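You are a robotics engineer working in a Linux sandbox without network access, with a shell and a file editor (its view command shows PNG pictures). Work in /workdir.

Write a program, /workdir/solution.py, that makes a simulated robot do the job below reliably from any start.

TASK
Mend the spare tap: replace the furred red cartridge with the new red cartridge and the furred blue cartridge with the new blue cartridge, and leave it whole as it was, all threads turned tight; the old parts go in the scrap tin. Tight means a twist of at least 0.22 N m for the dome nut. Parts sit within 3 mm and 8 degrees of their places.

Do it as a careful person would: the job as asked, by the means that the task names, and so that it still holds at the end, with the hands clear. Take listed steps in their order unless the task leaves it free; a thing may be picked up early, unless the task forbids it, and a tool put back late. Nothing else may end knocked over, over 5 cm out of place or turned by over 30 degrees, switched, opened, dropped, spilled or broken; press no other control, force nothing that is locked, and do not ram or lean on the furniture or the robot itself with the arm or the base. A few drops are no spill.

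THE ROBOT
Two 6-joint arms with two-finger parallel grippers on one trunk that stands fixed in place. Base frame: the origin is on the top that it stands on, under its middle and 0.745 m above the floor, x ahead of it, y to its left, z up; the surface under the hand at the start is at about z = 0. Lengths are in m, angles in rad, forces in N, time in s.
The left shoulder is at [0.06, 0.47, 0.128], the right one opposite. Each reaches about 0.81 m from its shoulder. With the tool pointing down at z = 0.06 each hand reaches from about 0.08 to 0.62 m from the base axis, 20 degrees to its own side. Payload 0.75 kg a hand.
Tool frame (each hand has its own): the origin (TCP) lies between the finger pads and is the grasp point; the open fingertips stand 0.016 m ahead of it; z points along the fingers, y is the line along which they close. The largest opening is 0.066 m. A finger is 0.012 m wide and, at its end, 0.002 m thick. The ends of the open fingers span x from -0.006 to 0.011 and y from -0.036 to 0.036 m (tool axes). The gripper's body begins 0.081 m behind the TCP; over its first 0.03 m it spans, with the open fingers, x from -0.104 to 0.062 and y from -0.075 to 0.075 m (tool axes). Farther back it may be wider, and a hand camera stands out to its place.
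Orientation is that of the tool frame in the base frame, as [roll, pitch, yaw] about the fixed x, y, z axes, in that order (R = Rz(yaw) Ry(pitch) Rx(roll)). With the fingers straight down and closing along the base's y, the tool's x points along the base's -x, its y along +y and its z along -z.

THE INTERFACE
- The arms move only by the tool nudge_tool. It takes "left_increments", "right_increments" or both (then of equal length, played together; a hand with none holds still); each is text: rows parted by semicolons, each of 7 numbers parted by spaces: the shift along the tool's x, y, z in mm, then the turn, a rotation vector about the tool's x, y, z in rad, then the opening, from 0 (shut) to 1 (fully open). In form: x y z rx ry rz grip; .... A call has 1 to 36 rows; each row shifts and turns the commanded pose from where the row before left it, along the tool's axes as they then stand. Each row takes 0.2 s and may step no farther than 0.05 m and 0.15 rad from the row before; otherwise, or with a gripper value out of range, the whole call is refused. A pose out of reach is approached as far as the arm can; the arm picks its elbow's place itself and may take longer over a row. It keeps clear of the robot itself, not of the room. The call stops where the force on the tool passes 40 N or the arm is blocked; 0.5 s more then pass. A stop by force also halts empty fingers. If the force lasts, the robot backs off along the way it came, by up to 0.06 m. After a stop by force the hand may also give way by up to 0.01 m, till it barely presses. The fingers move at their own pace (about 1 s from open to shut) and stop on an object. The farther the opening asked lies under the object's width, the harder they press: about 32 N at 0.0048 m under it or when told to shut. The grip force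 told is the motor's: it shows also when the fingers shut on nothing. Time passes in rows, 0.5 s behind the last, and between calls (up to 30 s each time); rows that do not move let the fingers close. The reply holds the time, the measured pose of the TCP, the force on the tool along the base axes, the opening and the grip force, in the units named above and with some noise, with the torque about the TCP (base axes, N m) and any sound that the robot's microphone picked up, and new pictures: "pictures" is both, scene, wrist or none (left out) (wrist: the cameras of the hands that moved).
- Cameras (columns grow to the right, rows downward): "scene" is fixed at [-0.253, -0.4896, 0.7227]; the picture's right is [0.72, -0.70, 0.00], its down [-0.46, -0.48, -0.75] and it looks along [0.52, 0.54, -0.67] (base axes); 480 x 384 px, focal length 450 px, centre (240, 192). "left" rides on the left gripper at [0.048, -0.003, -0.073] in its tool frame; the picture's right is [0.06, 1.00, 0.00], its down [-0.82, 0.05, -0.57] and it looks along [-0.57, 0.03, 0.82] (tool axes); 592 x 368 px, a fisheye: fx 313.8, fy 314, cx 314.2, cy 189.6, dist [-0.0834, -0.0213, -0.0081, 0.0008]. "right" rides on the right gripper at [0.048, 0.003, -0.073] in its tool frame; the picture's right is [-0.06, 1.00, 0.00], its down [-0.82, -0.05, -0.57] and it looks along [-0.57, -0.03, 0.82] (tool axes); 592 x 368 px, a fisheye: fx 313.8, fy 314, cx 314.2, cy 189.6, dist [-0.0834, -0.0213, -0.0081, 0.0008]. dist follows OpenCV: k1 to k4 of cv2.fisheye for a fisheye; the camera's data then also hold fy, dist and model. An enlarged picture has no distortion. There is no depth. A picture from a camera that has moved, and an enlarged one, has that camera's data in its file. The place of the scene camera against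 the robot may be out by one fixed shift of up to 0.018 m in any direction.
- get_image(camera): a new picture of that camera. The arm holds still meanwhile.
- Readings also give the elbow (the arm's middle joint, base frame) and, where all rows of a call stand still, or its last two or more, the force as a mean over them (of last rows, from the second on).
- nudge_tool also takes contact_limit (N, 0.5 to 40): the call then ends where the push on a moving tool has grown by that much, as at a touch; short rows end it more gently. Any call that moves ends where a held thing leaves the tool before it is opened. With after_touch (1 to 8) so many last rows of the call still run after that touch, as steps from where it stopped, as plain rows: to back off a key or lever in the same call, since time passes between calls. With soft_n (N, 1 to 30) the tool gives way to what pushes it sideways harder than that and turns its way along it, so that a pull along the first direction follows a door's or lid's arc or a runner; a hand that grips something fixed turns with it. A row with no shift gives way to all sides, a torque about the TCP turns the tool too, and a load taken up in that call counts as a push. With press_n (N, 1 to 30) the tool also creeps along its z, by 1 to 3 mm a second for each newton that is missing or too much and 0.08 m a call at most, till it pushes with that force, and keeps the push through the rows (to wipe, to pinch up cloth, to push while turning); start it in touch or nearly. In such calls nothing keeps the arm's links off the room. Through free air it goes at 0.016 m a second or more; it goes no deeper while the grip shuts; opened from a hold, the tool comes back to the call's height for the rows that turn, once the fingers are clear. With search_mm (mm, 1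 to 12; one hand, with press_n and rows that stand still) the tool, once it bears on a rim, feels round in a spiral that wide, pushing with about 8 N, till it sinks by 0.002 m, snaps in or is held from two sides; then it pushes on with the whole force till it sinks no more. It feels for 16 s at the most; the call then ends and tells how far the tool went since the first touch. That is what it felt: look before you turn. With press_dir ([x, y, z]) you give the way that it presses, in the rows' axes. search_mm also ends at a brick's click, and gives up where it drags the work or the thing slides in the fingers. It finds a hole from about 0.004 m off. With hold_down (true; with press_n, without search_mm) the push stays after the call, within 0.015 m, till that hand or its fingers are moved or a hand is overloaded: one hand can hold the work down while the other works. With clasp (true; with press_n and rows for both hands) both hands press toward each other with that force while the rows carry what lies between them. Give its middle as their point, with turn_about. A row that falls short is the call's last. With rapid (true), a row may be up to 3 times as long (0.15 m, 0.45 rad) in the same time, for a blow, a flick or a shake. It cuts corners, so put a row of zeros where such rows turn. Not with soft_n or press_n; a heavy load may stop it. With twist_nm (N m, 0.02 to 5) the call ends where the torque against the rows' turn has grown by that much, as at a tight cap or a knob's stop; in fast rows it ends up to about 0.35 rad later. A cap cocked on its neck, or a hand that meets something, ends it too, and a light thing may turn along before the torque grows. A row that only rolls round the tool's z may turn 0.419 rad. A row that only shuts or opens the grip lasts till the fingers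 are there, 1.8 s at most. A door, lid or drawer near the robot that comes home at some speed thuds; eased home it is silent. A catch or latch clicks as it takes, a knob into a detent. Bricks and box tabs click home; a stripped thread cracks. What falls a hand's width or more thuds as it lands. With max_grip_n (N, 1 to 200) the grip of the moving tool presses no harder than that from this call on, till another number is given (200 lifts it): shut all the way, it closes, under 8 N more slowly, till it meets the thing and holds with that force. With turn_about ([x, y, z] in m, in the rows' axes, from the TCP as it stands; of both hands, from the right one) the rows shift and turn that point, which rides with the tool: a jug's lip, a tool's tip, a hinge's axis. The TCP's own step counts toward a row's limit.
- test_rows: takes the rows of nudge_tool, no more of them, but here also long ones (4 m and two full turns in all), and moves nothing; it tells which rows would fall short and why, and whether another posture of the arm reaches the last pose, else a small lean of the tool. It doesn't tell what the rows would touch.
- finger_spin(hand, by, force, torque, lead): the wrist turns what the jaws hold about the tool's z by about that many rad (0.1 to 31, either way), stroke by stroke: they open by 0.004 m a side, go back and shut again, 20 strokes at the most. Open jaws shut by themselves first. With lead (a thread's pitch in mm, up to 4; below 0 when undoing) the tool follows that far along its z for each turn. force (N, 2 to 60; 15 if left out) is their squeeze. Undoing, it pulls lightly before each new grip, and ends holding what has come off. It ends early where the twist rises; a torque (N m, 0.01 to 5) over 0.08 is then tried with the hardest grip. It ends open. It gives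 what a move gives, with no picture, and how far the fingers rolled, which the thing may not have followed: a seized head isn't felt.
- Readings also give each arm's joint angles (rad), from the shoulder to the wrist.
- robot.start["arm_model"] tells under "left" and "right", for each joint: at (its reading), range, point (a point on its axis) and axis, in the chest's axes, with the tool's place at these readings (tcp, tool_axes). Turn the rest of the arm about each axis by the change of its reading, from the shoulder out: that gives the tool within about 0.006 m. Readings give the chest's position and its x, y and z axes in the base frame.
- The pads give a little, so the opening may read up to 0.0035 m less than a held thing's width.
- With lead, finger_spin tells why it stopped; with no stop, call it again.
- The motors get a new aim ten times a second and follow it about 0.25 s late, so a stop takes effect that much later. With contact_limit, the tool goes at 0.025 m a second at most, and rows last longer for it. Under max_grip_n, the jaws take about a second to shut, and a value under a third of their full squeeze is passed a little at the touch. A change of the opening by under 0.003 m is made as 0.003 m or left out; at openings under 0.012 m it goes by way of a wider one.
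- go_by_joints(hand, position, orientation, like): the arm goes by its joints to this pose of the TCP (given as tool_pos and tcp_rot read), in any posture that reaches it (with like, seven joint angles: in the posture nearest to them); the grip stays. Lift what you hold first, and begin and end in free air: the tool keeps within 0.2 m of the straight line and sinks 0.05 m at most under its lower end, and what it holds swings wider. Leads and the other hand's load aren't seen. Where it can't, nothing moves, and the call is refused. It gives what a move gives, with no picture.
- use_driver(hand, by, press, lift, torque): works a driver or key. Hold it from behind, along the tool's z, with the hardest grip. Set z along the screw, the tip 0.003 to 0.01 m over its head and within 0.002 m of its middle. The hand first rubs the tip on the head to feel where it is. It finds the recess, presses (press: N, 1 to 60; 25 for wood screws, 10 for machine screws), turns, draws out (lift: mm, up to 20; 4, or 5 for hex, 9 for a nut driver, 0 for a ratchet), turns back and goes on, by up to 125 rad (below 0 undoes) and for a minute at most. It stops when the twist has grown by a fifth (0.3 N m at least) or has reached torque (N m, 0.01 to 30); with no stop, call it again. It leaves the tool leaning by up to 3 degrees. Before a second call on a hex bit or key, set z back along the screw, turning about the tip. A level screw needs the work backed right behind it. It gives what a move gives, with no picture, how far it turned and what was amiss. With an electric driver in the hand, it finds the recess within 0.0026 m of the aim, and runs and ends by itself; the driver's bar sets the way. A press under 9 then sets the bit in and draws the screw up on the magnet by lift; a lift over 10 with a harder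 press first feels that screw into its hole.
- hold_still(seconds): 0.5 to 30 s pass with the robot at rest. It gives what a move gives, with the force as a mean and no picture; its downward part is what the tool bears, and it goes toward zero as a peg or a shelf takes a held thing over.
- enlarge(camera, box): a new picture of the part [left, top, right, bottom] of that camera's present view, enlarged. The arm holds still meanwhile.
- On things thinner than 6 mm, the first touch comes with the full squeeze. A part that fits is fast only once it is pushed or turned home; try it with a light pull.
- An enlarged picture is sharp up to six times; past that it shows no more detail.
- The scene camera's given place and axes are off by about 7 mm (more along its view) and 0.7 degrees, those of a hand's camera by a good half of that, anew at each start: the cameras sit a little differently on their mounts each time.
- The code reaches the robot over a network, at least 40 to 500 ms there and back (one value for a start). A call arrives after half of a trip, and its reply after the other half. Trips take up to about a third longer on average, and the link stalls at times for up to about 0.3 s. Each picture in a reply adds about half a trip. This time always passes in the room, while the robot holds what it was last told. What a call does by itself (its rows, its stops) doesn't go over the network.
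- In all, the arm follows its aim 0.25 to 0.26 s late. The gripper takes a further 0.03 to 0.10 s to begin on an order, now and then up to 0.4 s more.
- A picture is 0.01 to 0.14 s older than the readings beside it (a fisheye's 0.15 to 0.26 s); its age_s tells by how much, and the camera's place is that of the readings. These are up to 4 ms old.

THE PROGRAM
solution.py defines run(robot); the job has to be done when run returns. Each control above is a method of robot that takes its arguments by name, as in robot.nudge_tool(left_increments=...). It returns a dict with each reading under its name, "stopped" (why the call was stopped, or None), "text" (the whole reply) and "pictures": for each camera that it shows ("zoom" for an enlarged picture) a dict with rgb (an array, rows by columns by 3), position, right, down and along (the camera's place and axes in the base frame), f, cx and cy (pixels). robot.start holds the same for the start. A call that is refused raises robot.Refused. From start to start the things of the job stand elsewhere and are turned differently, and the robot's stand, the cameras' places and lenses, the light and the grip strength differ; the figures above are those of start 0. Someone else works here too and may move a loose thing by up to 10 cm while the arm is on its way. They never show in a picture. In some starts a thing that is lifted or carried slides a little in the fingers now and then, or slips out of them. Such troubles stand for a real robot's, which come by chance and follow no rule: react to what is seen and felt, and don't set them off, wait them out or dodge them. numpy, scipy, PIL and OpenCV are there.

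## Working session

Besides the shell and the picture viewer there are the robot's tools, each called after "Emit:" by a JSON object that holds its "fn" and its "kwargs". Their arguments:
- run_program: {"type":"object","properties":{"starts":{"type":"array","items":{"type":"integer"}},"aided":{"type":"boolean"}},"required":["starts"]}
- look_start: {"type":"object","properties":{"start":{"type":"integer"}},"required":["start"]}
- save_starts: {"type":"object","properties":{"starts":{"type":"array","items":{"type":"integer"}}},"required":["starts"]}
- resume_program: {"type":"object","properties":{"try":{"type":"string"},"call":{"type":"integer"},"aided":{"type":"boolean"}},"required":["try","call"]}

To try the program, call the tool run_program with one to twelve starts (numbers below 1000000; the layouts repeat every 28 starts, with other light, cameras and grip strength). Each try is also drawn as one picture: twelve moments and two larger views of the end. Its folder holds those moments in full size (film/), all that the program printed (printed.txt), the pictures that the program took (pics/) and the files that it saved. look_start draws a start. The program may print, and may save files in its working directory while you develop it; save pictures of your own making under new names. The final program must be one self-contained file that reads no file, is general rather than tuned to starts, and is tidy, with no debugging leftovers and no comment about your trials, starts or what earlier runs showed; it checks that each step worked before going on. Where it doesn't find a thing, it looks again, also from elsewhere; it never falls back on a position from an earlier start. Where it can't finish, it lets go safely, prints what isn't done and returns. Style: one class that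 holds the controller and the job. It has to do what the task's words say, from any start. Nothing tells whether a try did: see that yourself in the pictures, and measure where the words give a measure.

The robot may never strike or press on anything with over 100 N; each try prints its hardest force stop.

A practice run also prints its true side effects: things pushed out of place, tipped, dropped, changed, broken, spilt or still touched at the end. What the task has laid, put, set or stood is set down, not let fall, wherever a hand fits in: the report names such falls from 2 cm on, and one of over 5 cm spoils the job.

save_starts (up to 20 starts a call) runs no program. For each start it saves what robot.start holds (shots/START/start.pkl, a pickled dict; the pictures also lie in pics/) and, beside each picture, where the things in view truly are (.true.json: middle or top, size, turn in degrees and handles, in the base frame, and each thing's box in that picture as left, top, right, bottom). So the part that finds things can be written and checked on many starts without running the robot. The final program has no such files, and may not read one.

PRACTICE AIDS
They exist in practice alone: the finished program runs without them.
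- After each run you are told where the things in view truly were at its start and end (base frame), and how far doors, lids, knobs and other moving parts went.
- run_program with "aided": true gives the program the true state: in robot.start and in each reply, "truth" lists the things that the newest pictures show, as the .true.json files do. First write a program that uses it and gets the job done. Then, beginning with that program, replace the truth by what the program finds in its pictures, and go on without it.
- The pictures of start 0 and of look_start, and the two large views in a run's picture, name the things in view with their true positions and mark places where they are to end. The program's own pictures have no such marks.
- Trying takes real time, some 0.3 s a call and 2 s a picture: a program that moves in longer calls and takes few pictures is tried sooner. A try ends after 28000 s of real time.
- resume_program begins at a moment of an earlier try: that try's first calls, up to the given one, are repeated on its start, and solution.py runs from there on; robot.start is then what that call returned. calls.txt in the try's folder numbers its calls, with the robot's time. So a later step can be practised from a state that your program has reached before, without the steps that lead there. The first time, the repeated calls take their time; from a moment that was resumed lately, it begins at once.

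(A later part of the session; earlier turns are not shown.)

View /workdir/tmp/m.png

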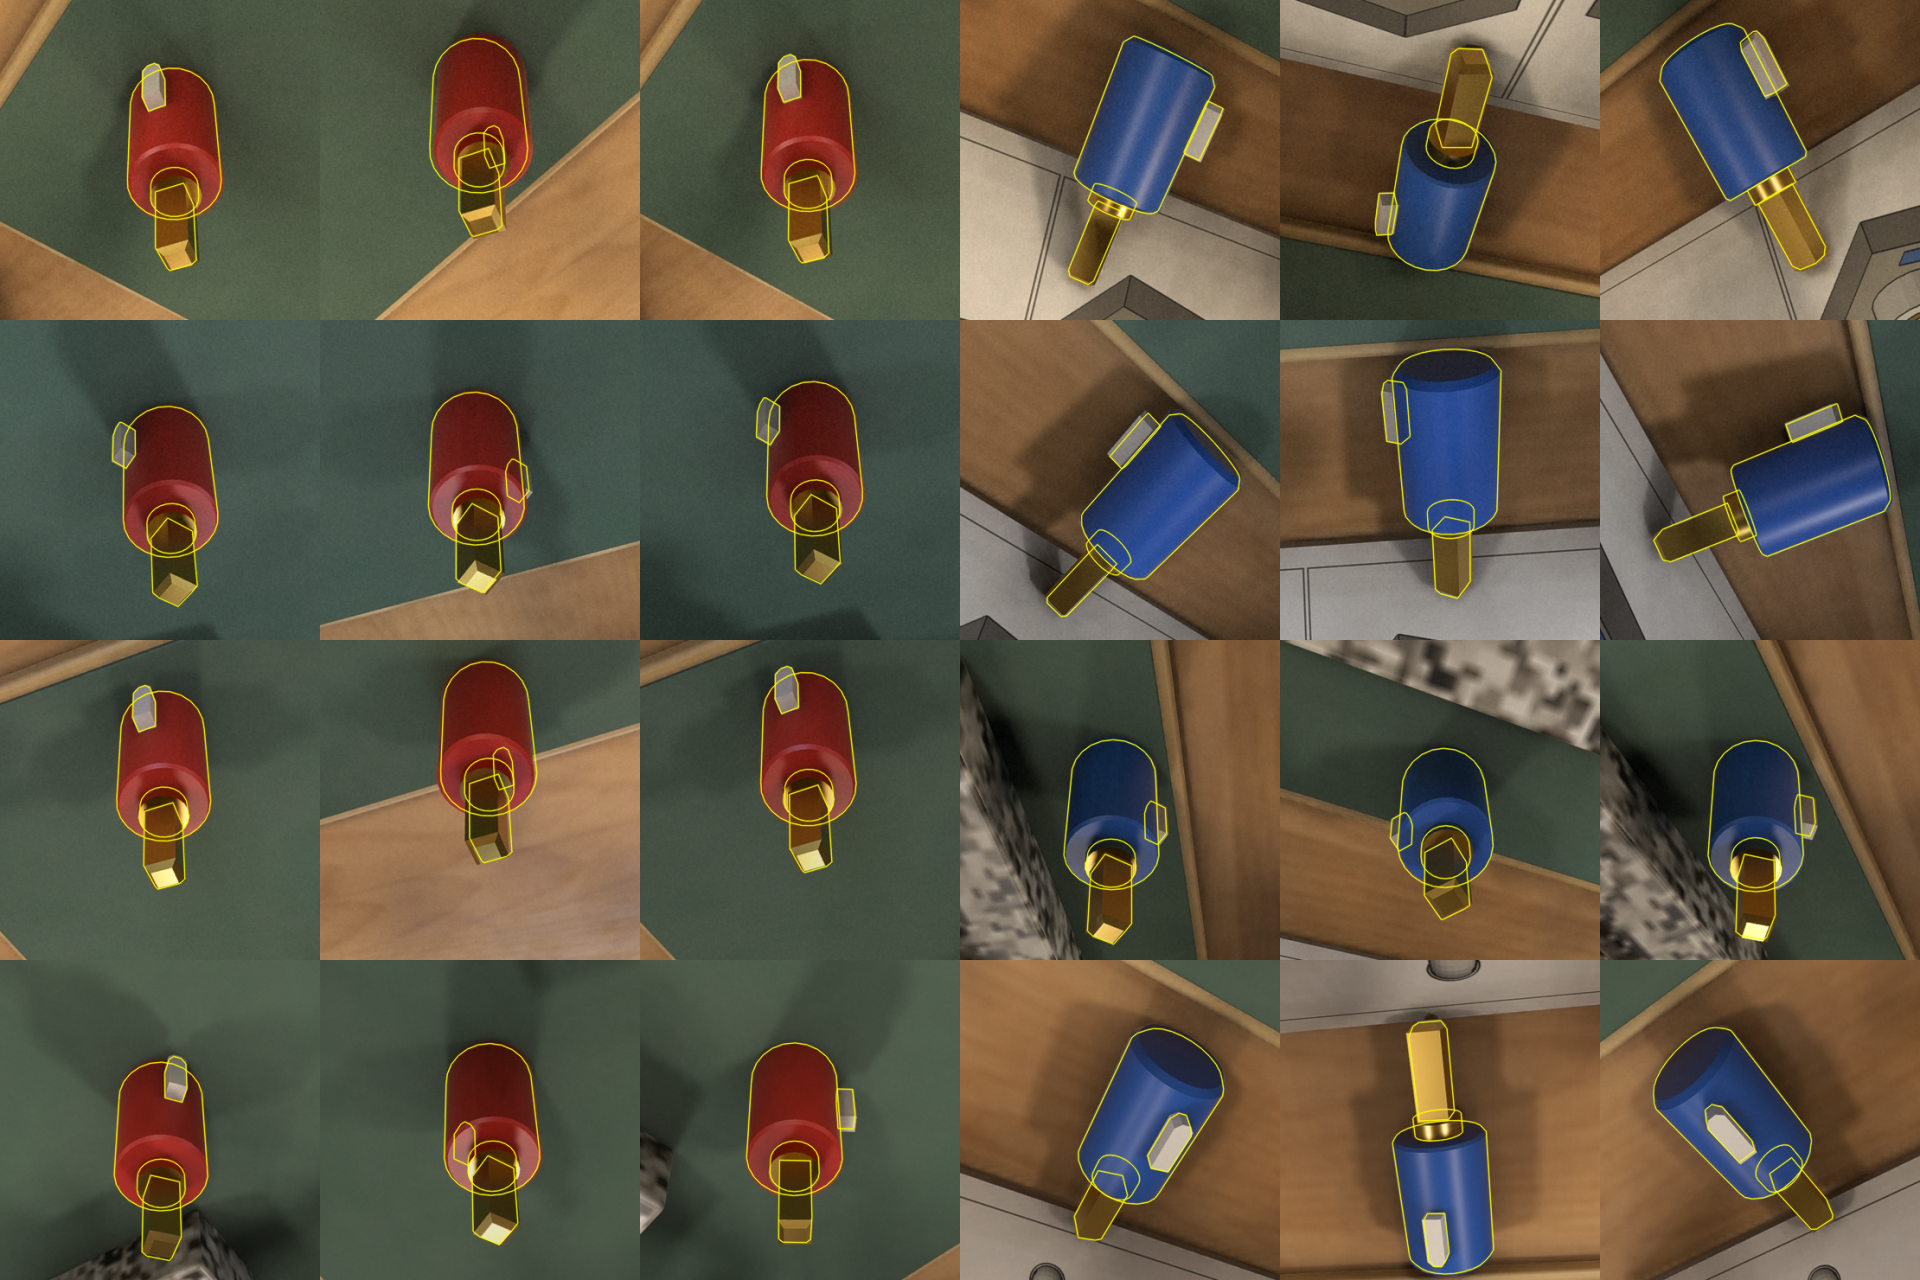

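```bash
cd /workdir && cat dev/e6.py dev/e9.py dev/e12.py; ls runs; for r in 010_start8 012_start8; do echo == $r; cut -c1-170 runs/$r/log.txt | head -60; done
```

```text
def run(robot):
    m=resume(robot,8,'/workdir/runs/009_start8/state.pkl'); a=m.right
    V=m.valve(a); R=downward(-60)
    m.move(a,(V+.089*UP,R),step=.005); m.settle(a,V+.089*UP,R); m.jaws(a,0); m.show(a,'grip')
    m.move(a,(V+.16*UP,R),step=.006); m.show(a,'lifted'); m.truth_of('dome','furred')
    m.keep(m.look(a,m.pose(a)[0],.045),'n0')
    P=np.array([-.02,-.25,0]); R=downward(90)
    m.move(a,(V+.18*UP,R),(P+.18*UP,R),(P+.045*UP,R)); m.show(a,'over'); m.truth_of('dome')
    m.move(a,(P+.024*UP,R),step=.004); m.show(a,'set'); m.truth_of('dome')
    m.jaws(a,.066); m.move(a,(P+.07*UP,R)); m.truth_of('dome'); m.keep(m.look(a,P+.025*UP,.045),'p0')
    m.move(a,(P+.17*UP,R),(V+.16*UP,R)); m.keep(m.look(a,V+.09*UP,.04),'c0'); m.scene('s0',V+.08*UP,.05,'furred')
    m.move(a,(V+.16*UP,downward(180))); m.keep(m.look(a,V+.09*UP,.04),'c1')
    R=downward(0)
    m.move(a,(V+.16*UP,R)); m.keep(m.look(a,V+.09*UP,.04),'c2')
    m.jaws(a,.03)
    m.move(a,(V+.119*UP,R),step=.01); m.settle(a,V+.119*UP,R); m.jaws(a,0); m.show(a,'grip')
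    m.keep(m.look(a,V+.1*UP,.04),'c3')
    for z in (.125,.13,.135,.14,.15,.16,.17):
        m.move(a,(V+z*UP,R),step=.005,may_stop=True); m.show(a,f'pull{z}'); m.extra()
    m.truth_of('furred')
    m.keep(m.look(a,m.pose(a)[0]-.02*UP,.04),'c4'); m.scene('s1',V+.09*UP,.05,'furred')
    m.move(a,(V+[0,-.04,.17],R)); m.keep(m.look(a,V+.075*UP,.03),'k0')
    m.move(a,(V+[.04,-.0,.16],R)); m.keep(m.look(a,V+.075*UP,.03),'k1')
    m.move(a,(V+[.0,-.05,.15],downward(180))); m.keep(m.look(a,V+.075*UP,.03),'k2'); m.scene('s2',V+.07*UP,.035,'furred')
    m.dump()
def run(robot):
    m=resume(robot,8,'/workdir/runs/012_start8/state.pkl'); a=m.right
    V=m.valve(a)+[.0007,.0007,0]; R=downward(90)
    P=np.array([.056,-.24,0])
    m.jaws(a,.066); m.move(a,(V+.17*UP,downward(0)),(P+.17*UP,R),(P+.06*UP,R))
    m.move(a,(P+.028*UP,R),step=.01); m.settle(a,P+.028*UP,R); m.jaws(a,0); m.show(a,'head')
    m.move(a,(P+.17*UP,R),(V+.17*UP,R)); dz=m.pose(a)[0][2]
    off=np.array([0,-.001,.0046])
    for trial,(err,yaw) in enumerate([([0,0,0],0),([.001,.001,0],0),([0,0,0],5),([-.0015,0,0],-3)]):
        R=downward(90+yaw); W=V+off+err
        m.move(a,(W+.146*UP,R),step=.01); m.settle(a,W+.1445*UP,R,.0003); m.show(a,f'over{trial}'); m.truth_of('cold')
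        m.move(a,(W+.136*UP,R),step=.002,may_stop=True); m.show(a,'in'); m.truth_of('cold')
        m.jaws(a,.06); m.show(a,'open'); m.extra(); m.truth_of('cold')
        m.move(a,(V+.175*UP,R)); m.jaws(a,0,10); m.keep(m.look(a,V+.135*UP,.03),f'q{trial}')
        C=V-R@[.0046,0,.0155]
        m.settle(a,C+.152*UP,R); m.show(a,'over cap')
        for k in range(12):
            st=m.send(a,[np.r_[0,0,.001,0,0,0]]*(8 if k==0 else 3)+[np.zeros(6)]*2); m.show(a,'push'); m.extra(); 
            if st or 'click' in m.reply['text'] or a.force[2]>30: break
        m.truth_of('cold','spare tap')
        R=downward(90)
        m.move(a,(V+.175*UP,R)); m.jaws(a,.066); m.move(a,(V+.127*UP,R),step=.01); m.settle(a,V+.127*UP,R); m.jaws(a,0); m.show(a,'regrip')
        off=np.array([0,0,m.pose(a)[0][2]-.123])
        for z in (.135,.145,.155,.16):
            m.move(a,(V+z*UP,R),step=.005,may_stop=True); m.show(a,f'pull{z}'); m.extra()
            if m.pose(a)[0][2]>.15: break
    m.dump()
def run(robot):
    m=resume(robot,8,'/workdir/runs/008_start8/state.pkl'); a=m.right; a.grip=1
    V=m.valve(a); R=downward(90)
    K=np.array([220,220,220,20,20,20.])
    def go(q0,q1,n=3):
        p,A,_=m.forward(a,q0); p1,A1,_=m.forward(a,q1)
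        return m.send(a,[np.r_[A.T@(p1-p),turn_of(A.T@A1)]/n]*n+[np.zeros(6)]*2)
    def force(F,n,tag,until):
        cmd=a.joints+a.slack; c0=cmd.copy(); J=m.forward(a,a.joints+a.errors[:6])[2]
        for k in range(n):
            new=cmd+J.T@[0,0,F,0,0,0]/K
            st=go(cmd,new); cmd=new; m.show(a,tag); m.extra()
            if st or until(): break
        m.truth_of('cold')
        if not st:
            lag=cmd-a.joints; go(cmd,a.joints+np.clip(lag,-a.play,a.play)); a.slack=np.clip(lag,-a.play,a.play)
        m.show(a,'eased')
    def press():
        m.jaws(a,.066); m.truth_of('cold'); m.move(a,(V+.18*UP,R)); m.jaws(a,0)
        C=V-R@[.0046,0,.0155]
        m.move(a,(C+.158*UP,R)); m.settle(a,C+.156*UP,R); m.show(a,'over cap')
        m.move(a,(C+.145*UP,R),step=.003); m.show(a,'near')
        force(-3.5,12,'push',lambda:a.force[2]>29)
        m.move(a,(V+.18*UP,R)); m.jaws(a,.066)
    def pull(z):
        m.move(a,(V+.127*UP,R),step=.01); m.settle(a,V+.127*UP,R); m.jaws(a,0); m.show(a,'grip')
        force(3,12,'pull',lambda:m.pose(a)[0][2]>z)
    pull(.131); press()
    pull(.147); m.move(a,(V+.152*UP,R),step=.005); m.settle(a,V+.15*UP,R,.0003); m.truth_of('cold')
    for z in (.143,.139,.135):
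        m.move(a,(V+z*UP,R),step=.002); m.show(a,'lower'); m.extra(); m.truth_of('cold')
    press(); pull(.131)
    m.dump()
002_start1
004_start0
005_start0
006_start0
006_start3
006_start5
006_start7
007_start5
008_start8
009_start8
010_start8
011_start8
012_start8
013_start8
014_start8
015_start8
016_start8
017_start8
018_start8
019_start0
019_start19
019_start4
019_start6
== 010_start8
grip         t=319 p=[ -0.3 -89.9  89.5] e=[  0.3  -0.2 -60.1] F=[7.9 8.8 0.2] Mz=0.02 gap=46.1 gf=32.5 
lifted       t=322 p=[ -0.1 -90.3 158.7] e=[ -0.5  -0.1 -60.2] F=[-0.9 -1.  -8.4] Mz=0.0 gap=46.1 gf=32.8 
     T dome nut [ 0. 90. 86.] yaw -90.0 tilt 0 [0.069, 0.104] [0.047, 0.047, 0.035]
     T dome nut [  0. -91. 160.] yaw -91.0 tilt 1 [0.142, 0.178] [0.047, 0.047, 0.035]
     T furred blue cartridge [ -2. -90.  94.] yaw -90.0 tilt 0 [0.063, 0.125] [0.025, 0.029, 0.062]
over         t=330 p=[ -19.7 -250.    47.5] e=[-0.1 -0.3 89.9] F=[2.4 0.4 4.6] Mz=-0.03 gap=46.1 gf=32.8 
     T dome nut [ 0. 90. 86.] yaw -90.0 tilt 0 [0.069, 0.104] [0.047, 0.047, 0.035]
     T dome nut [ -20. -250.   49.] yaw 59.0 tilt 1 [0.032, 0.067] [0.047, 0.047, 0.035]
set          t=332 p=[ -20.9 -248.2   24.6] e=[-0.2 -0.3 90. ] F=[ 3.5  0.7 10.9] Mz=0.05 gap=46.1 gf=32.9 
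     T dome nut [ 0. 90. 86.] yaw -90.0 tilt 0 [0.069, 0.104] [0.047, 0.047, 0.035]
     T dome nut [ -21. -249.   27.] yaw 59.0 tilt 1 [0.009, 0.044] [0.047, 0.047, 0.035]
     T dome nut [ 0. 90. 86.] yaw -90.0 tilt 0 [0.069, 0.104] [0.047, 0.047, 0.035]
     T dome nut [ -21. -248.   27.] yaw 59.0 tilt 0 [0.009, 0.044] [0.047, 0.047, 0.035]
     T furred blue cartridge [ -2. -90.  94.] yaw -90.0 tilt 0 [0.063, 0.125] [0.025, 0.029, 0.062]
grip         t=362 p=[ -1.2 -90.3 118.1] e=[-0.2  0.5 -0.1] F=[-0.9 -1.6  2.6] Mz=-0.01 gap=11.7 gf=33.1 
pull0.125    t=364 p=[ -0.9 -90.5 123.8] e=[-0.4 -0.2  0.1] F=[-1.7 -1.6 -8.4] Mz=-0.02 gap=6.8 gf=33.8 
pull0.13     t=365 p=[ -0.7 -89.6 131.2] e=[-0.1  0.1  0.1] F=[-1.9 -1.9 -8.4] Mz=0.0 gap=6.8 gf=32.7 
pull0.135    t=366 p=[ -0.2 -89.6 134.5] e=[ 0.   0.2 -0.1] F=[-2.8 -1.4 -9.4] Mz=0.0 gap=6.8 gf=33.0 
pull0.14     t=367 p=[  2.  -88.9 142.8] e=[ 0.3 -0.7  0.1] F=[-1.2 -0.4 -8.4] Mz=-0.09 gap=6.8 gf=32.6 
pull0.15     t=368 p=[  2.1 -88.7 156.5] e=[ 0.7 -0.4 -0.2] F=[-2.7 -1.6 -7.2] Mz=0.0 gap=6.8 gf=33.1 
pull0.16     t=369 p=[  0.9 -90.6 158.6] e=[ 0.3 -0.2 -0.1] F=[-0.1 -0.8 -8.4] Mz=-0.05 gap=6.8 gf=32.5 
pull0.17     t=370 p=[  0.3 -91.4 171.2] e=[-0.4 -0.3 -0.2] F=[-0.1 -1.4 -7.9] Mz=0.04 gap=6.8 gf=32.5 
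     T furred blue cartridge [ -1. -92. 145.] yaw -90.0 tilt 1 [0.114, 0.177] [0.025, 0.029, 0.062]
     T furred blue cartridge [ -1. -92. 145.] yaw -90.0 tilt 1 [0.114, 0.177] [0.025, 0.029, 0.062]
     T furred blue cartridge [   1. -140.  130.] yaw 90.0 tilt 1 [0.098, 0.161] [0.025, 0.029, 0.062]
== 012_start8
back         t=453 p=[ -0.5 -89.5  89.6] e=[  -0.1   -0.  -149.8] F=[-7.  -7.5  0.5] Mz=-0.02 gap=60.0 gf=0.1 
grip         t=454 p=[  0.4 -90.2  89.6] e=[  -0.1   -0.1 -149.8] F=[-3.4 -3.1  2. ] Mz=-0.01 gap=46.1 gf=32.8 
press        t=455 p=[  0.4 -90.2  89.5] e=[  -0.1   -0.1 -149.8] F=[-5.3 -5.7  3.8] Mz=-0.01 gap=46.1 gf=32.5 
turn         t=459 p=[  0.4 -90.3  89.1] e=[  0.2  -0.  110.8] F=[-6.1 -6.6  5.2] Mz=0.07 gap=46.1 gf=33.2 
turn         t=462 p=[  0.1 -89.9  88.7] e=[ 0.   0.3 10.7] F=[-4.  -4.4  4.6] Mz=0.12 gap=46.1 gf=32.8 
turn         t=465 p=[  0.4 -89.8  88.4] e=[ -0.2  -0.  -89.2] F=[-8.1 -7.2  1.1] Mz=0.04 gap=46.1 gf=32.8 
     T dome nut [ 0. 90. 86.] yaw -90.0 tilt 0 [0.069, 0.104] [0.047, 0.047, 0.035]
     T dome nut [  0. -90.  90.] yaw 120.0 tilt 0 [0.072, 0.107] [0.047, 0.047, 0.035]
     T dome nut [ 0. 90. 86.] yaw -90.0 tilt 0 [0.069, 0.104] [0.047, 0.047, 0.035]
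     T dome nut [  0. -90.  90.] yaw 120.0 tilt 0 [0.072, 0.107] [0.047, 0.047, 0.035]
back         t=484 p=[  0.3 -90.8  89. ] e=[  -0.1   -0.2 -149.7] F=[11.9 11.4  1.4] Mz=0.07 gap=60.0 gf=0.0 
grip         t=485 p=[ -0.4 -90.2  89.3] e=[  -0.    -0.2 -149.7] F=[ 5.7  5.7 -0.7] Mz=0.01 gap=46.1 gf=33.1 
press        t=486 p=[ -0.3 -90.2  89.3] e=[  -0.    -0.2 -149.7] F=[8.4 9.6 0. ] Mz=-0.02 gap=46.1 gf=32.9 
turn         t=490 p=[ -0.2 -89.3  88.9] e=[ -0.4  -0.2 111.3] F=[ 9.3 10.1  0.4] Mz=0.03 gap=46.1 gf=33.2 
turn         t=493 p=[  0.9 -89.7  88.9] e=[ 0.1 -0.5 11.5] F=[9.2 8.5 1.1] Mz=0.02 gap=46.1 gf=32.9 
turn         t=496 p=[  0.3 -91.   88.3] e=[  0.3   0.1 -88.5] F=[10.5 11.2  0.5] Mz=0.09 gap=46.1 gf=32.1 
     T dome nut [ 0. 90. 86.] yaw -90.0 tilt 0 [0.069, 0.104] [0.047, 0.047, 0.035]
     T dome nut [  0. -90.  88.] yaw -179.0 tilt 0 [0.071, 0.106] [0.047, 0.047, 0.035]
     T dome nut [ 0. 90. 86.] yaw -90.0 tilt 0 [0.069, 0.104] [0.047, 0.047, 0.035]
     T dome nut [  0. -90.  88.] yaw -179.0 tilt 0 [0.071, 0.106] [0.047, 0.047, 0.035]
back         t=511 p=[ -0.3 -90.   89.3] e=[  -0.2    0.1 -150.3] F=[-8.1 -7.7  0.2] Mz=0.0 gap=60.0 gf=0.1 
grip         t=512 p=[ -0.2 -90.1  89.1] e=[  -0.2    0.1 -150.2] F=[-9.  -8.4  0.1] Mz=-0.01 gap=46.1 gf=32.9 
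press        t=513 p=[ -0.2 -90.1  89. ] e=[  -0.2    0.1 -150.2] F=[-9.7 -9.3  3.7] Mz=-0.03 gap=46.1 gf=33.2 
turn         t=518 p=[  0.2 -89.6  88.7] e=[ -0.2  -0.2 110.4] F=[-7.9 -6.3  2.2] Mz=0.03 gap=46.1 gf=33.3 
turn         t=521 p=[  0.7 -89.7  88.2] e=[ 0.2 -0.2 10.1] F=[-5.3 -5.3  3.2] Mz=0.04 gap=46.1 gf=32.9 
turn         t=525 p=[  0.6 -90.   87.7] e=[  0.1   0.2 -89.6] F=[-6.5 -7.6  2.5] Mz=0.04 gap=46.1 gf=32.8 
     T dome nut [ 0. 90. 86.] yaw -90.0 tilt 0 [0.069, 0.104] [0.047, 0.047, 0.035]
     T dome nut [  1. -90.  87.] yaw -118.0 tilt 0 [0.07, 0.105] [0.047, 0.047, 0.035]
     T dome nut [ 0. 90. 86.] yaw -90.0 tilt 0 [0.069, 0.104] [0.047, 0.047, 0.035]
     T dome nut [  1. -90.  87.] yaw -118.0 tilt 0 [0.07, 0.105] [0.047, 0.047, 0.035]
back         t=536 p=[ -0.1 -90.2  87.4] e=[   0.3   -0.2 -149.7] F=[-1.3 -1.  -7.2] Mz=-0.02 gap=60.0 gf=0.1 
grip         t=538 p=[ -0.3 -90.   87.4] e=[   0.2   -0.2 -149.7] F=[-1.  -0.6 -2.9] Mz=-0.05 gap=46.1 gf=32.4 
press        t=539 p=[ -0.3 -90.   87.4] e=[   0.2   -0.2 -149.7] F=[ 2.7  2.9 -0.2] Mz=-0.02 gap=46.1 gf=33.0 
turn         t=542 p=[  0.1 -88.6  87.1] e=[ -0.3   0.1 111.1] F=[ 9.3 10.2  0. ] Mz=0.07 gap=46.1 gf=32.9 
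turn         t=546 p=[  1.  -89.5  86.8] e=[-0.2 -0.5 19.1] F=[-2.7 -1.9 -0.6] Mz=-0.57 gap=46.1 gf=32.6 stopped in row 14 (right hand): the torque grew by the amount ask
     | stopped in row 14 (right hand): the torque grew by the amount asked; the commanded pose is now the measured one
     T dome nut [ 0. 90. 86.] yaw -90.0 tilt 0 [0.069, 0.104] [0.047, 0.047, 0.035]
     T dome nut [  0. -90.  86.] yaw 50.0 tilt 0 [0.069, 0.104] [0.047, 0.047, 0.035]
more         t=548 p=[  1.  -89.5  86.9] e=[-0.2 -0.5 19.4] F=[-2.4 -3.   0.2] Mz=0.11 gap=46.1 gf=32.4 
     T dome nut [ 0. 90. 86.] yaw -90.0 tilt 0 [0.069, 0.104] [0.047, 0.047, 0.035]
     T dome nut [  0. -90.  86.] yaw 50.0 tilt 0 [0.069, 0.104] [0.047, 0.047, 0.035]
     T spare tap [-41.   0.  79.] yaw -90.0 tilt 0 [0.009, 0.15] [0.27, 0.203, 0.141]
     T spare tap leaflet [289.  40. 133.] yaw -89.0 tilt 0 [0.0, 0.265] [0.42, 0.193, 0.265]
more         t=550 p=[  1.  -89.6  86.9] e=[-0.3 -0.5 18. ] F=[-2.5 -2.6  0. ] Mz=0.59 gap=46.1 gf=32.5 
     T dome nut [ 0. 90. 86.] yaw -90.0 tilt 0 [0.069, 0.104] [0.047, 0.047, 0.035]
     T dome nut [  0. -90.  86.] yaw 49.0 tilt 0 [0.069, 0.104] [0.047, 0.047, 0.035]
     T spare tap [-41.   0.  79.] yaw -90.0 tilt 0 [0.009, 0.15] [0.27, 0.203, 0.141]
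     T spare tap leaflet [289.  40. 133.] yaw -89.0 tilt 0 [0.0, 0.265] [0.42, 0.193, 0.265]
more         t=552 p=[  0.8 -89.7  86.9] e=[-0.5 -0.6 15.2] F=[-5.  -6.5  0.1] Mz=0.66 gap=46.1 gf=33.0 
     T dome nut [ 0. 90. 86.] yaw -90.0 tilt 0 [0.069, 0.104] [0.047, 0.047, 0.035]
     T dome nut [  0. -90.  86.] yaw 47.0 tilt 0 [0.069, 0.104] [0.047, 0.047, 0.035]
     T spare tap [-41.   0.  79.] yaw -90.0 tilt 0 [0.009, 0.15] [0.27, 0.203, 0.141]
     T spare tap leaflet [289.  40. 133.] yaw -89.0 tilt 0 [0.0, 0.265] [0.42, 0.193, 0.265]
more         t=554 p=[  0.8 -89.7  86.9] e=[-0.4 -0.7 13. ] F=[-0.3 -1.6  0.4] Mz=0.81 gap=46.1 gf=33.1 
     T dome nut [ 0. 90. 86.] yaw -90.0 tilt 0 [0.069, 0.104] [0.047, 0.047, 0.035]
     T dome nut [  0. -90.  86.] yaw 45.0 tilt 0 [0.069, 0.104] [0.047, 0.047, 0.035]
     T spare tap [-41.   0.  79.] yaw -90.0 tilt 0 [0.009, 0.15] [0.27, 0.203, 0.141]
     T spare tap leaflet [289.  40. 133.] yaw -89.0 tilt 0 [0.0, 0.265] [0.42, 0.193, 0.265]
more         t=556 p=[  0.9 -89.7  86.9] e=[-0.4 -0.6  9.6] F=[ 0.  -0.3 -0.3] Mz=0.78 gap=46.2 gf=33.0 
     T dome nut [ 0. 90. 86.] yaw -90.0 tilt 0 [0.069, 0.104] [0.047, 0.047, 0.035]
```

```bash
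cd /workdir && ls src && cat dev/e4.py dev/e5.py dev/e8.py && cut -c1-190 runs/009_start8/log.txt | grep -v "  T " | head -50; sed -n 1,60p runs/018_start8/log.txt | cut -c1-150 | grep -v "  T "
```

```text
00_head.py
10_motion.py
15_plan.py
20_calib.py
25_survey.py
30_parts.py
def run(robot):
    m=Dev(robot); m.scn=robot.start['pictures']['scene']; m.origin()
    m.find_tap()
    for a in m.arms: m.home(a)
    a=m.right
    m.calibrate(a)
    log([(o.kind,int(o.agreeing),int(o.share*100)) for o in a.outlines]); log(np.degrees(a.errors[:6]),a.errors[6:9]*1000,np.degrees(a.errors[9:12]),(a.errors[12:15]-m.O)*1000,'play',np.degrees(a.play))
    m.move(a,([0,-.2,.2],downward(90)))
    rng=np.random.default_rng(0)
    for i in range(8):
        P=m.valve(a,.18)+rng.uniform(-.01,.01,3); R=downward(rng.uniform(0,90))
        m.move(a,(P,R)); e0=(m.pose(a)[0]-P)*1000; t=m.t
        miss=m.settle(a,P,R,.0004); log('settle',e0,(m.pose(a)[0]-P)*1000,np.degrees(turn_of(m.pose(a)[1]@R.T)),round(m.t-t,1))
    V=m.valve(a); R=downward(90)
    m.move(a,(V+.16*UP,R)); m.settle(a,V+.16*UP,R); m.show(a,'over')
    m.keep(m.look(a,V+.12*UP,.045),'h0'); m.scene('s0',V+.09*UP)
    m.move(a,(V+.126*UP,R),step=.01); m.show(a,'down'); m.settle(a,V+.126*UP,R); m.show(a,'settled')
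    m.jaws(a,0); m.show(a,'grip'); m.keep(m.look(a,V+.12*UP,.045),'h1'); m.scene('s1',V+.11*UP,.06,'cold')
    for z in (.13,.135,.14,.15,.16,.17):
        p=m.pose(a)[0]
        m.move(a,(V+z*UP,R),step=.005,may_stop=True); m.show(a,f'pull{z}'); m.extra()
    m.keep(m.look(a,m.pose(a)[0],.045),'h2'); m.scene('s2',V+.13*UP,.07,'cold','dome','furred')
    m.dump()
def run(robot):
    m=resume(robot,8,'/workdir/runs/008_start8/state.pkl'); a=m.right
    V=m.valve(a); R=downward(90)
    P=np.array([.05,-.24,0])
    m.move(a,(V+.2*UP,R),(P+.2*UP,R),(P+.045*UP,R)); m.show(a,'over'); m.truth_of('cold')
    m.move(a,(P+.025*UP,R),step=.004); m.show(a,'set'); m.truth_of('cold')
    m.jaws(a,.066); m.move(a,(P+.07*UP,R)); m.truth_of('cold'); m.keep(m.look(a,P+.025*UP,.045),'p0')
    R=downward(-60)
    m.move(a,(P+.17*UP,R),(V+.17*UP,R),(V+.14*UP,R)); m.keep(m.look(a,V+.1*UP,.04),'n0')
    m.move(a,(V+.085*UP,R),step=.01); m.settle(a,V+.085*UP,R); m.show(a,'at nut')
    for k in range(6):
        m.jaws(a,0); m.show(a,'grip')
        if k==0: m.keep(m.look(a,V+.09*UP,.045),'n1'); m.scene('s0',V+.08*UP,.06)
        for i in range(3):
            st=m.send(a,[np.r_[0,0,-.00004,0,0,-np.radians(80)/12]]*12); m.show(a,'turn'); m.extra()
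        m.truth_of('dome')
        z=m.pose(a)[0][2]
        m.jaws(a,.06); m.truth_of('dome'); m.scene(f's{k+1}',V+.08*UP,.06)
        m.move(a,(V+z*UP,R)); m.settle(a,V+z*UP,R); m.show(a,'back')
    m.dump()
def run(robot):
    m=resume(robot,8,'/workdir/runs/011_start8/state0.pkl'); a=m.right
    V=m.valve(a); R=downward(210); z=.089
    for k in range(7):
        m.move(a,(V+z*UP,R)); m.settle(a,V+z*UP,R); m.show(a,'back')
        m.jaws(a,0); m.show(a,'grip')
        m.send(a,[np.r_[0,0,.001,0,0,0]]*2); m.show(a,'press')
        for i in range(3):
            st=m.send(a,[np.r_[0,0,.00003,0,0,np.radians(100)/14]]*14,twist_nm=.2); m.show(a,'turn'); m.extra()
            if st: break
        m.truth_of('dome')
        if st:
            m.dump('state1.pkl')
            for i in range(12):
                m.send(a,[np.r_[0,0,0,0,0,np.radians(1.5)]]*2); m.rest(); m.show(a,'more'); m.extra(); m.truth_of('dome','spare tap')
            break
        z=m.pose(a)[0][2]
        m.jaws(a,.06); m.truth_of('dome')
    m.jaws(a,.06); m.truth_of('dome')
    m.scene('s0',V+.08*UP,.05)
    m.dump()
over         t=154 p=[  50.6 -239.3   46. ] e=[ 0.3 -0.5 90.3] F=[2.5 2.6 4.7] Mz=0.02 gap=53.4 gf=32.9 
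set          t=156 p=[  51.7 -238.6   27.3] e=[-0.4 -0.3 89.8] F=[ 3.3  0.9 12.5] Mz=0.05 gap=53.2 gf=32.7 
at nut       t=174 p=[  0.5 -89.7  86.4] e=[  0.3   0.2 -59.7] F=[-1.6  0.  -7.2] Mz=-0.07 gap=66.0 gf=0.0 
grip         t=175 p=[ -0.  -90.5  86.5] e=[  0.1   0.2 -59.8] F=[-1.2 -0.9 -2. ] Mz=-0.04 gap=46.1 gf=32.9 
turn         t=179 p=[  0.2 -90.2  87. ] e=[ 0.3 -0.2 19.7] F=[-7.  -6.5 -7. ] Mz=-0.06 gap=46.1 gf=32.8 
turn         t=182 p=[ -0.2 -90.   87. ] e=[-0.1 -0.3 99.5] F=[-3.8 -2.   0.2] Mz=-0.06 gap=46.1 gf=33.7 
turn         t=185 p=[ -0.4 -90.3  87.3] e=[ -0.1   0.1 179.4] F=[-2.5 -2.3  0.4] Mz=-0.1 gap=46.1 gf=33.0 
back         t=199 p=[  0.4 -90.6  87.9] e=[  0.1   0.6 -60.3] F=[-10.8  -9.7  -2.1] Mz=0.0 gap=60.0 gf=0.1 
grip         t=201 p=[  0.2 -90.8  88. ] e=[ -0.1   0.5 -60.5] F=[-11.1 -10.5   1.4] Mz=0.01 gap=46.1 gf=33.0 
turn         t=204 p=[  0.6 -89.9  88.2] e=[ 0.4  0.1 19.1] F=[-10.9  -7.6   1.4] Mz=-0.05 gap=46.1 gf=32.9 
turn         t=206 p=[  0.1 -89.5  88.3] e=[ 0.3 -0.5 99.1] F=[-6.4 -4.9  6.7] Mz=-0.03 gap=46.1 gf=33.4 
turn         t=210 p=[ -0.1 -90.   88.5] e=[ -0.2  -0.6 179.2] F=[-8.9 -8.6  3.9] Mz=-0.09 gap=46.1 gf=33.3 
back         t=223 p=[  0.1 -90.3  89.1] e=[  0.1  -0.4 -60. ] F=[12.5 13.   0. ] Mz=0.03 gap=60.0 gf=0.0 
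grip         t=225 p=[  0.5 -90.3  89.1] e=[  0.2  -0.3 -60. ] F=[10.4 13.2  0.3] Mz=-0.02 gap=46.1 gf=32.6 
turn         t=228 p=[  0.6 -89.9  89.4] e=[ 0.  -0.4 19.3] F=[ 4.8  5.5 -0.4] Mz=-0.04 gap=46.1 gf=33.3 
turn         t=231 p=[ -0.  -89.6  89.3] e=[-0.3 -0.1 99.3] F=[6.3 6.4 0.8] Mz=-0.09 gap=46.1 gf=33.2 
turn         t=234 p=[ -0.2 -89.9  89.6] e=[ -0.1   0.1 179.7] F=[ 6.4  5.7 -0.1] Mz=-0.11 gap=46.1 gf=33.3 
back         t=245 p=[ -0.3 -90.6  90. ] e=[ -0.3   0.2 -60.5] F=[11.8 11.9  0. ] Mz=0.05 gap=60.0 gf=0.1 
grip         t=246 p=[  0.3 -89.8  90.1] e=[ -0.1   0.2 -60.9] F=[ 7.1  7.2 -0.6] Mz=0.0 gap=46.1 gf=32.0 
turn         t=249 p=[  0.2 -90.1  90.3] e=[ 0.1  0.  18.7] F=[4.9 6.7 0.2] Mz=-0.12 gap=46.1 gf=32.8 
turn         t=252 p=[  0.2 -90.3  90.6] e=[ 0.1 -0.1 98.7] F=[ 5.8  4.6 -0.4] Mz=-0.09 gap=46.1 gf=33.0 
turn         t=255 p=[  0.2 -90.4  90.8] e=[ -0.1  -0.  178.8] F=[6.9 8.1 0.2] Mz=-0.04 gap=46.1 gf=32.7 
back         t=266 p=[  0.3 -90.1  91.2] e=[  0.    0.4 -60.2] F=[ 0.   0.3 -6.5] Mz=0.01 gap=60.0 gf=0.1 
grip         t=268 p=[ -0.2 -90.2  91.3] e=[ -0.    0.3 -60.2] F=[-1.2 -1.9 -1.5] Mz=-0.02 gap=46.1 gf=32.3 
turn         t=271 p=[ -0.2 -90.3  91.7] e=[ 0.3  0.1 19.5] F=[2.8 3.6 0. ] Mz=-0.1 gap=46.1 gf=32.7 
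turn         t=274 p=[  0.4 -90.3  92.4] e=[ 0.1 -0.2 99.7] F=[3.1 2.4 0.5] Mz=-0.01 gap=46.1 gf=33.1 
turn         t=277 p=[  0.5 -90.   92.5] e=[ -0.3  -0.  179.8] F=[ 6.1  5.3 -1. ] Mz=0.07 gap=46.1 gf=32.9 
back         t=286 p=[  0.1 -90.   92.1] e=[  0.1  -0.  -60. ] F=[-1.9 -2.1 -8. ] Mz=-0.07 gap=60.0 gf=0.1 
grip         t=288 p=[  0.1 -90.   92.1] e=[  0.1  -0.  -60. ] F=[0.7 0.2 0.3] Mz=0.0 gap=46.1 gf=32.0 
turn         t=291 p=[ -0.2 -90.   93.8] e=[-0.2 -0.  19.4] F=[-1.6 -2.6 -1.4] Mz=0.0 gap=46.1 gf=32.8 
turn         t=294 p=[  0.2 -89.7  94.1] e=[-0.1 -0.  99.8] F=[1.1 1.  0.1] Mz=-0.04 gap=46.1 gf=32.6 
turn         t=297 p=[  0.  -89.8  94.1] e=[  0.    0.  179.7] F=[-1.  -1.6  0.7] Mz=-0.07 gap=46.1 gf=33.0 
back         t=312 p=[  0.1 -90.   94.7] e=[ -0.5  -0.1 -59.8] F=[ 8.4  9.3 -2.3] Mz=0.03 gap=60.0 gf=0.0 
grip         t=141 p=[ -0.  -89.7 125.9] e=[ 0.6  0.5 90.2] F=[-1.   1.   4.4] Mz=0.0 gap=53.4 gf=32.7 
pull         t=143 p=[ -0.  -89.7 125.9] e=[ 0.6  0.5 90.2] F=[-0.6  0.8  1.3] Mz=-0.01 gap=53.4 gf=33.1 
pull         t=144 p=[ -0.  -89.7 125.9] e=[ 0.6  0.5 90.2] F=[-1.5 -0.8 -1. ] Mz=-0.01 gap=53.4 gf=32.8 
pull         t=146 p=[ -0.1 -89.7 126. ] e=[ 0.6  0.5 90.2] F=[-10.8 -10.4 -14.1] Mz=-0.04 gap=53.4 gf=32.5 
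pull         t=147 p=[ -0.1 -89.7 126.1] e=[ 0.6  0.6 90.2] F=[-10.5 -11.9 -16.5] Mz=0.0 gap=53.4 gf=33.0 
pull         t=149 p=[ -0.  -89.7 126.2] e=[ 0.6  0.6 90.2] F=[ -6.4  -5.4 -15.9] Mz=-0.03 gap=53.4 gf=33.0 
pull         t=151 p=[ -0.  -89.7 126.2] e=[ 0.6  0.6 90.2] F=[  0.    1.5 -11.5] Mz=-0.02 gap=53.4 gf=32.8 
pull         t=152 p=[  0.1 -89.3 128.7] e=[ 0.6  0.6 90.2] F=[ -8.1  -8.5 -18.9] Mz=-0.02 gap=53.4 gf=33.2 
     | heard: pop
pull         t=154 p=[  0.2 -89.2 128.8] e=[ 0.6  0.6 90.3] F=[ -3.5  -2.2 -15.5] Mz=-0.01 gap=53.4 gf=32.9 
pull         t=155 p=[  0.4 -89.2 129.1] e=[ 0.7  0.5 90.3] F=[ -5.6  -5.7 -17.2] Mz=-0.01 gap=53.4 gf=33.2 
pull         t=157 p=[  0.7 -89.3 130.1] e=[ 0.7  0.5 90.3] F=[ -9.8  -9.5 -22.8] Mz=-0.05 gap=53.4 gf=33.2 
pull         t=158 p=[  0.8 -89.2 131.3] e=[ 0.7  0.5 90.3] F=[ -2.9  -2.4 -17.5] Mz=-0.01 gap=53.4 gf=32.6 
eased        t=160 p=[  0.9 -89.1 131.6] e=[ 0.7  0.5 90.4] F=[  0.2   0.2 -10.4] Mz=-0.03 gap=53.4 gf=33.2 
over cap     t=169 p=[ -0.3 -85.8 171. ] e=[-0.   0.1 90. ] F=[11.3 12.   1.9] Mz=-0.03 gap=0.0 gf=25.8 
near         t=170 p=[ -0.3 -85.2 160. ] e=[ 0.  -0.  90.3] F=[ 4.8  3.8 14.7] Mz=0.05 gap=0.0 gf=26.0 
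push         t=172 p=[ -0.2 -85.2 159.8] e=[-0.   0.  89.9] F=[ 6.8  5.1 17.6] Mz=0.01 gap=0.0 gf=25.8 
push         t=173 p=[ -0.4 -85.4 158. ] e=[-0.1 -0.2 89.9] F=[10.   9.1 18.5] Mz=0.04 gap=0.0 gf=25.7 
push         t=175 p=[ -1.2 -85.8 157.7] e=[ 0.1 -0.1 89.9] F=[-3.2 -1.2 12.5] Mz=-0.01 gap=0.0 gf=25.9 
push         t=176 p=[ -1.4 -85.8 156.5] e=[ 0.2  0.1 89.9] F=[-1.9 -3.  14.9] Mz=0.01 gap=0.0 gf=25.2 
push         t=178 p=[ -1.1 -85.5 155.4] e=[ 0.2  0.1 89.9] F=[ 3.4  2.1 21.7] Mz=0.02 gap=0.0 gf=25.5 
push         t=179 p=[ -1.2 -85.5 155.4] e=[ 0.1  0.1 89.8] F=[ 0.7 -0.9 21.3] Mz=0.08 gap=0.0 gf=25.9 
push         t=181 p=[ -1.3 -85.7 155.2] e=[ 0.2  0.1 89.8] F=[ 1.6  1.3 25.2] Mz=0.02 gap=0.0 gf=25.2 
push         t=183 p=[ -1.4 -85.7 155.1] e=[ 0.2  0.1 89.8] F=[ 5.3  6.4 32.3] Mz=0.03 gap=0.0 gf=25.8 
eased        t=184 p=[ -1.4 -85.8 155.5] e=[ 0.2  0.1 89.8] F=[4.8 4.8 9.5] Mz=0.01 gap=0.0 gf=25.4 
grip         t=191 p=[ -0.2 -90.1 126.2] e=[ 0.2  0.2 89.9] F=[3.9 3.3 6.3] Mz=0.04 gap=53.2 gf=33.3 
pull         t=193 p=[ -0.2 -90.1 126.2] e=[ 0.2  0.2 89.9] F=[-1.4 -1.7  0.5] Mz=0.0 gap=53.2 gf=33.0 
pull         t=194 p=[ -0.3 -90.1 126.3] e=[ 0.2  0.2 89.9] F=[ 0.6 -0.3  0.9] Mz=0.05 gap=53.2 gf=33.2 
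pull         t=196 p=[ -0.4 -90.2 126.4] e=[ 0.2  0.2 89.8] F=[-4.  -5.1 -6.4] Mz=-0.01 gap=53.2 gf=33.3 
pull         t=198 p=[ -0.4 -90.2 126.4] e=[ 0.2  0.2 89.8] F=[-4.4 -4.4 -8.6] Mz=-0.02 gap=53.2 gf=32.7 
pull         t=199 p=[ -0.4 -90.2 126.6] e=[ 0.2  0.2 89.8] F=[-0.3  0.1 -8.6] Mz=0.04 gap=53.0 gf=33.3 
pull         t=201 p=[ -0.5 -90.2 126.8] e=[ 0.2  0.2 89.8] F=[ -6.5  -8.  -17.6] Mz=-0.04 gap=53.0 gf=32.7 
pull         t=202 p=[ -0.5 -90.2 126.9] e=[ 0.2  0.2 89.7] F=[ -6.5  -7.7 -18.2] Mz=-0.03 gap=53.0 gf=32.8 
pull         t=204 p=[ -0.3 -89.9 128. ] e=[ 0.2  0.2 89.7] F=[  2.1   0.5 -14.9] Mz=-0.01 gap=53.0 gf=33.1 
pull         t=206 p=[  0.  -89.6 128.8] e=[ 0.2  0.1 89.7] F=[ -5.9  -6.6 -20.1] Mz=0.01 gap=53.0 gf=33.1 
pull         t=207 p=[ -0.  -89.4 130.2] e=[ 0.2  0.1 89.8] F=[  1.6   0.8 -17.8] Mz=-0.03 gap=53.0 gf=33.0 
pull         t=209 p=[  0.1 -89.4 130.6] e=[ 0.2  0.1 89.8] F=[  0.7  -0.6 -19.6] Mz=0.0 gap=53.0 gf=32.6 
pull         t=210 p=[  0.1 -89.2 130.7] e=[ 0.1  0.2 89.8] F=[  5.    4.7 -15.6] Mz=0.04 gap=53.0 gf=32.8 
eased        t=212 p=[  0.1 -89.2 130.4] e=[ 0.1  0.1 89.8] F=[ -0.2  -0.9 -12.5] Mz=-0.02 gap=53.0 gf=32.6 
lower        t=222 p=[  0.3 -89.7 144.1] e=[ 0.2  0.1 90.2] F=[2.4 3.2 5.4] Mz=0.02 gap=53.2 gf=33.1 
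lower        t=223 p=[ -0.3 -91.3 139.5] e=[-0.2 -0.1 90.1] F=[11.5 12.1  2.3] Mz=0.07 gap=53.2 gf=32.6 
lower        t=224 p=[ -0.2 -90.9 139.1] e=[-0.2 -0.2 89.9] F=[-0.3 -1.3  9.6] Mz=0.05 gap=53.2 gf=32.9 
over cap     t=237 p=[  0.8 -85.4 172.2] e=[ 0.3  0.1 89.5] F=[11.6 12.8  3.3] Mz=-0.01 gap=0.0 gf=25.7 
near         t=238 p=[  0.8 -85.7 169. ] e=[-0.7 -0.6 90. ] F=[9.  9.3 6.6] Mz=-0.03 gap=0.0 gf=25.5 
push         t=240 p=[ -0.6 -85.3 168.1] e=[-1.1 -0.8 90.3] F=[10.3 10.3 12.1] Mz=-0.01 gap=0.0 gf=26.1 
push         t=242 p=[ -1.7 -86.3 167.3] e=[-0.9 -0.5 90.3] F=[0.4 0.1 5.7] Mz=0.03 gap=0.0 gf=26.4 
push         t=243 p=[ -2.4 -86.4 167.3] e=[-0.7 -0.4 90.3] F=[2.1 4.2 9.9] Mz=-0.03 gap=0.0 gf=25.4 
push         t=245 p=[ -2.8 -86.5 166.7] e=[-0.5 -0.4 90.3] F=[ 3.9  6.3 13.8] Mz=-0.02 gap=0.0 gf=25.7 
push         t=246 p=[ -3.5 -86.  165.2] e=[-0.5 -0.3 90.5] F=[ 3.   4.4 14.5] Mz=0.0 gap=0.0 gf=25.6 
push         t=248 p=[ -3.5 -86.  165. ] e=[-0.5 -0.3 90.5] F=[ 4.8  5.5 19.9] Mz=-0.01 gap=0.0 gf=25.7 
push         t=249 p=[ -3.4 -85.8 164.7] e=[-0.5 -0.4 90.6] F=[ 7.8 10.2 25.8] Mz=-0.01 gap=0.0 gf=25.8 
```

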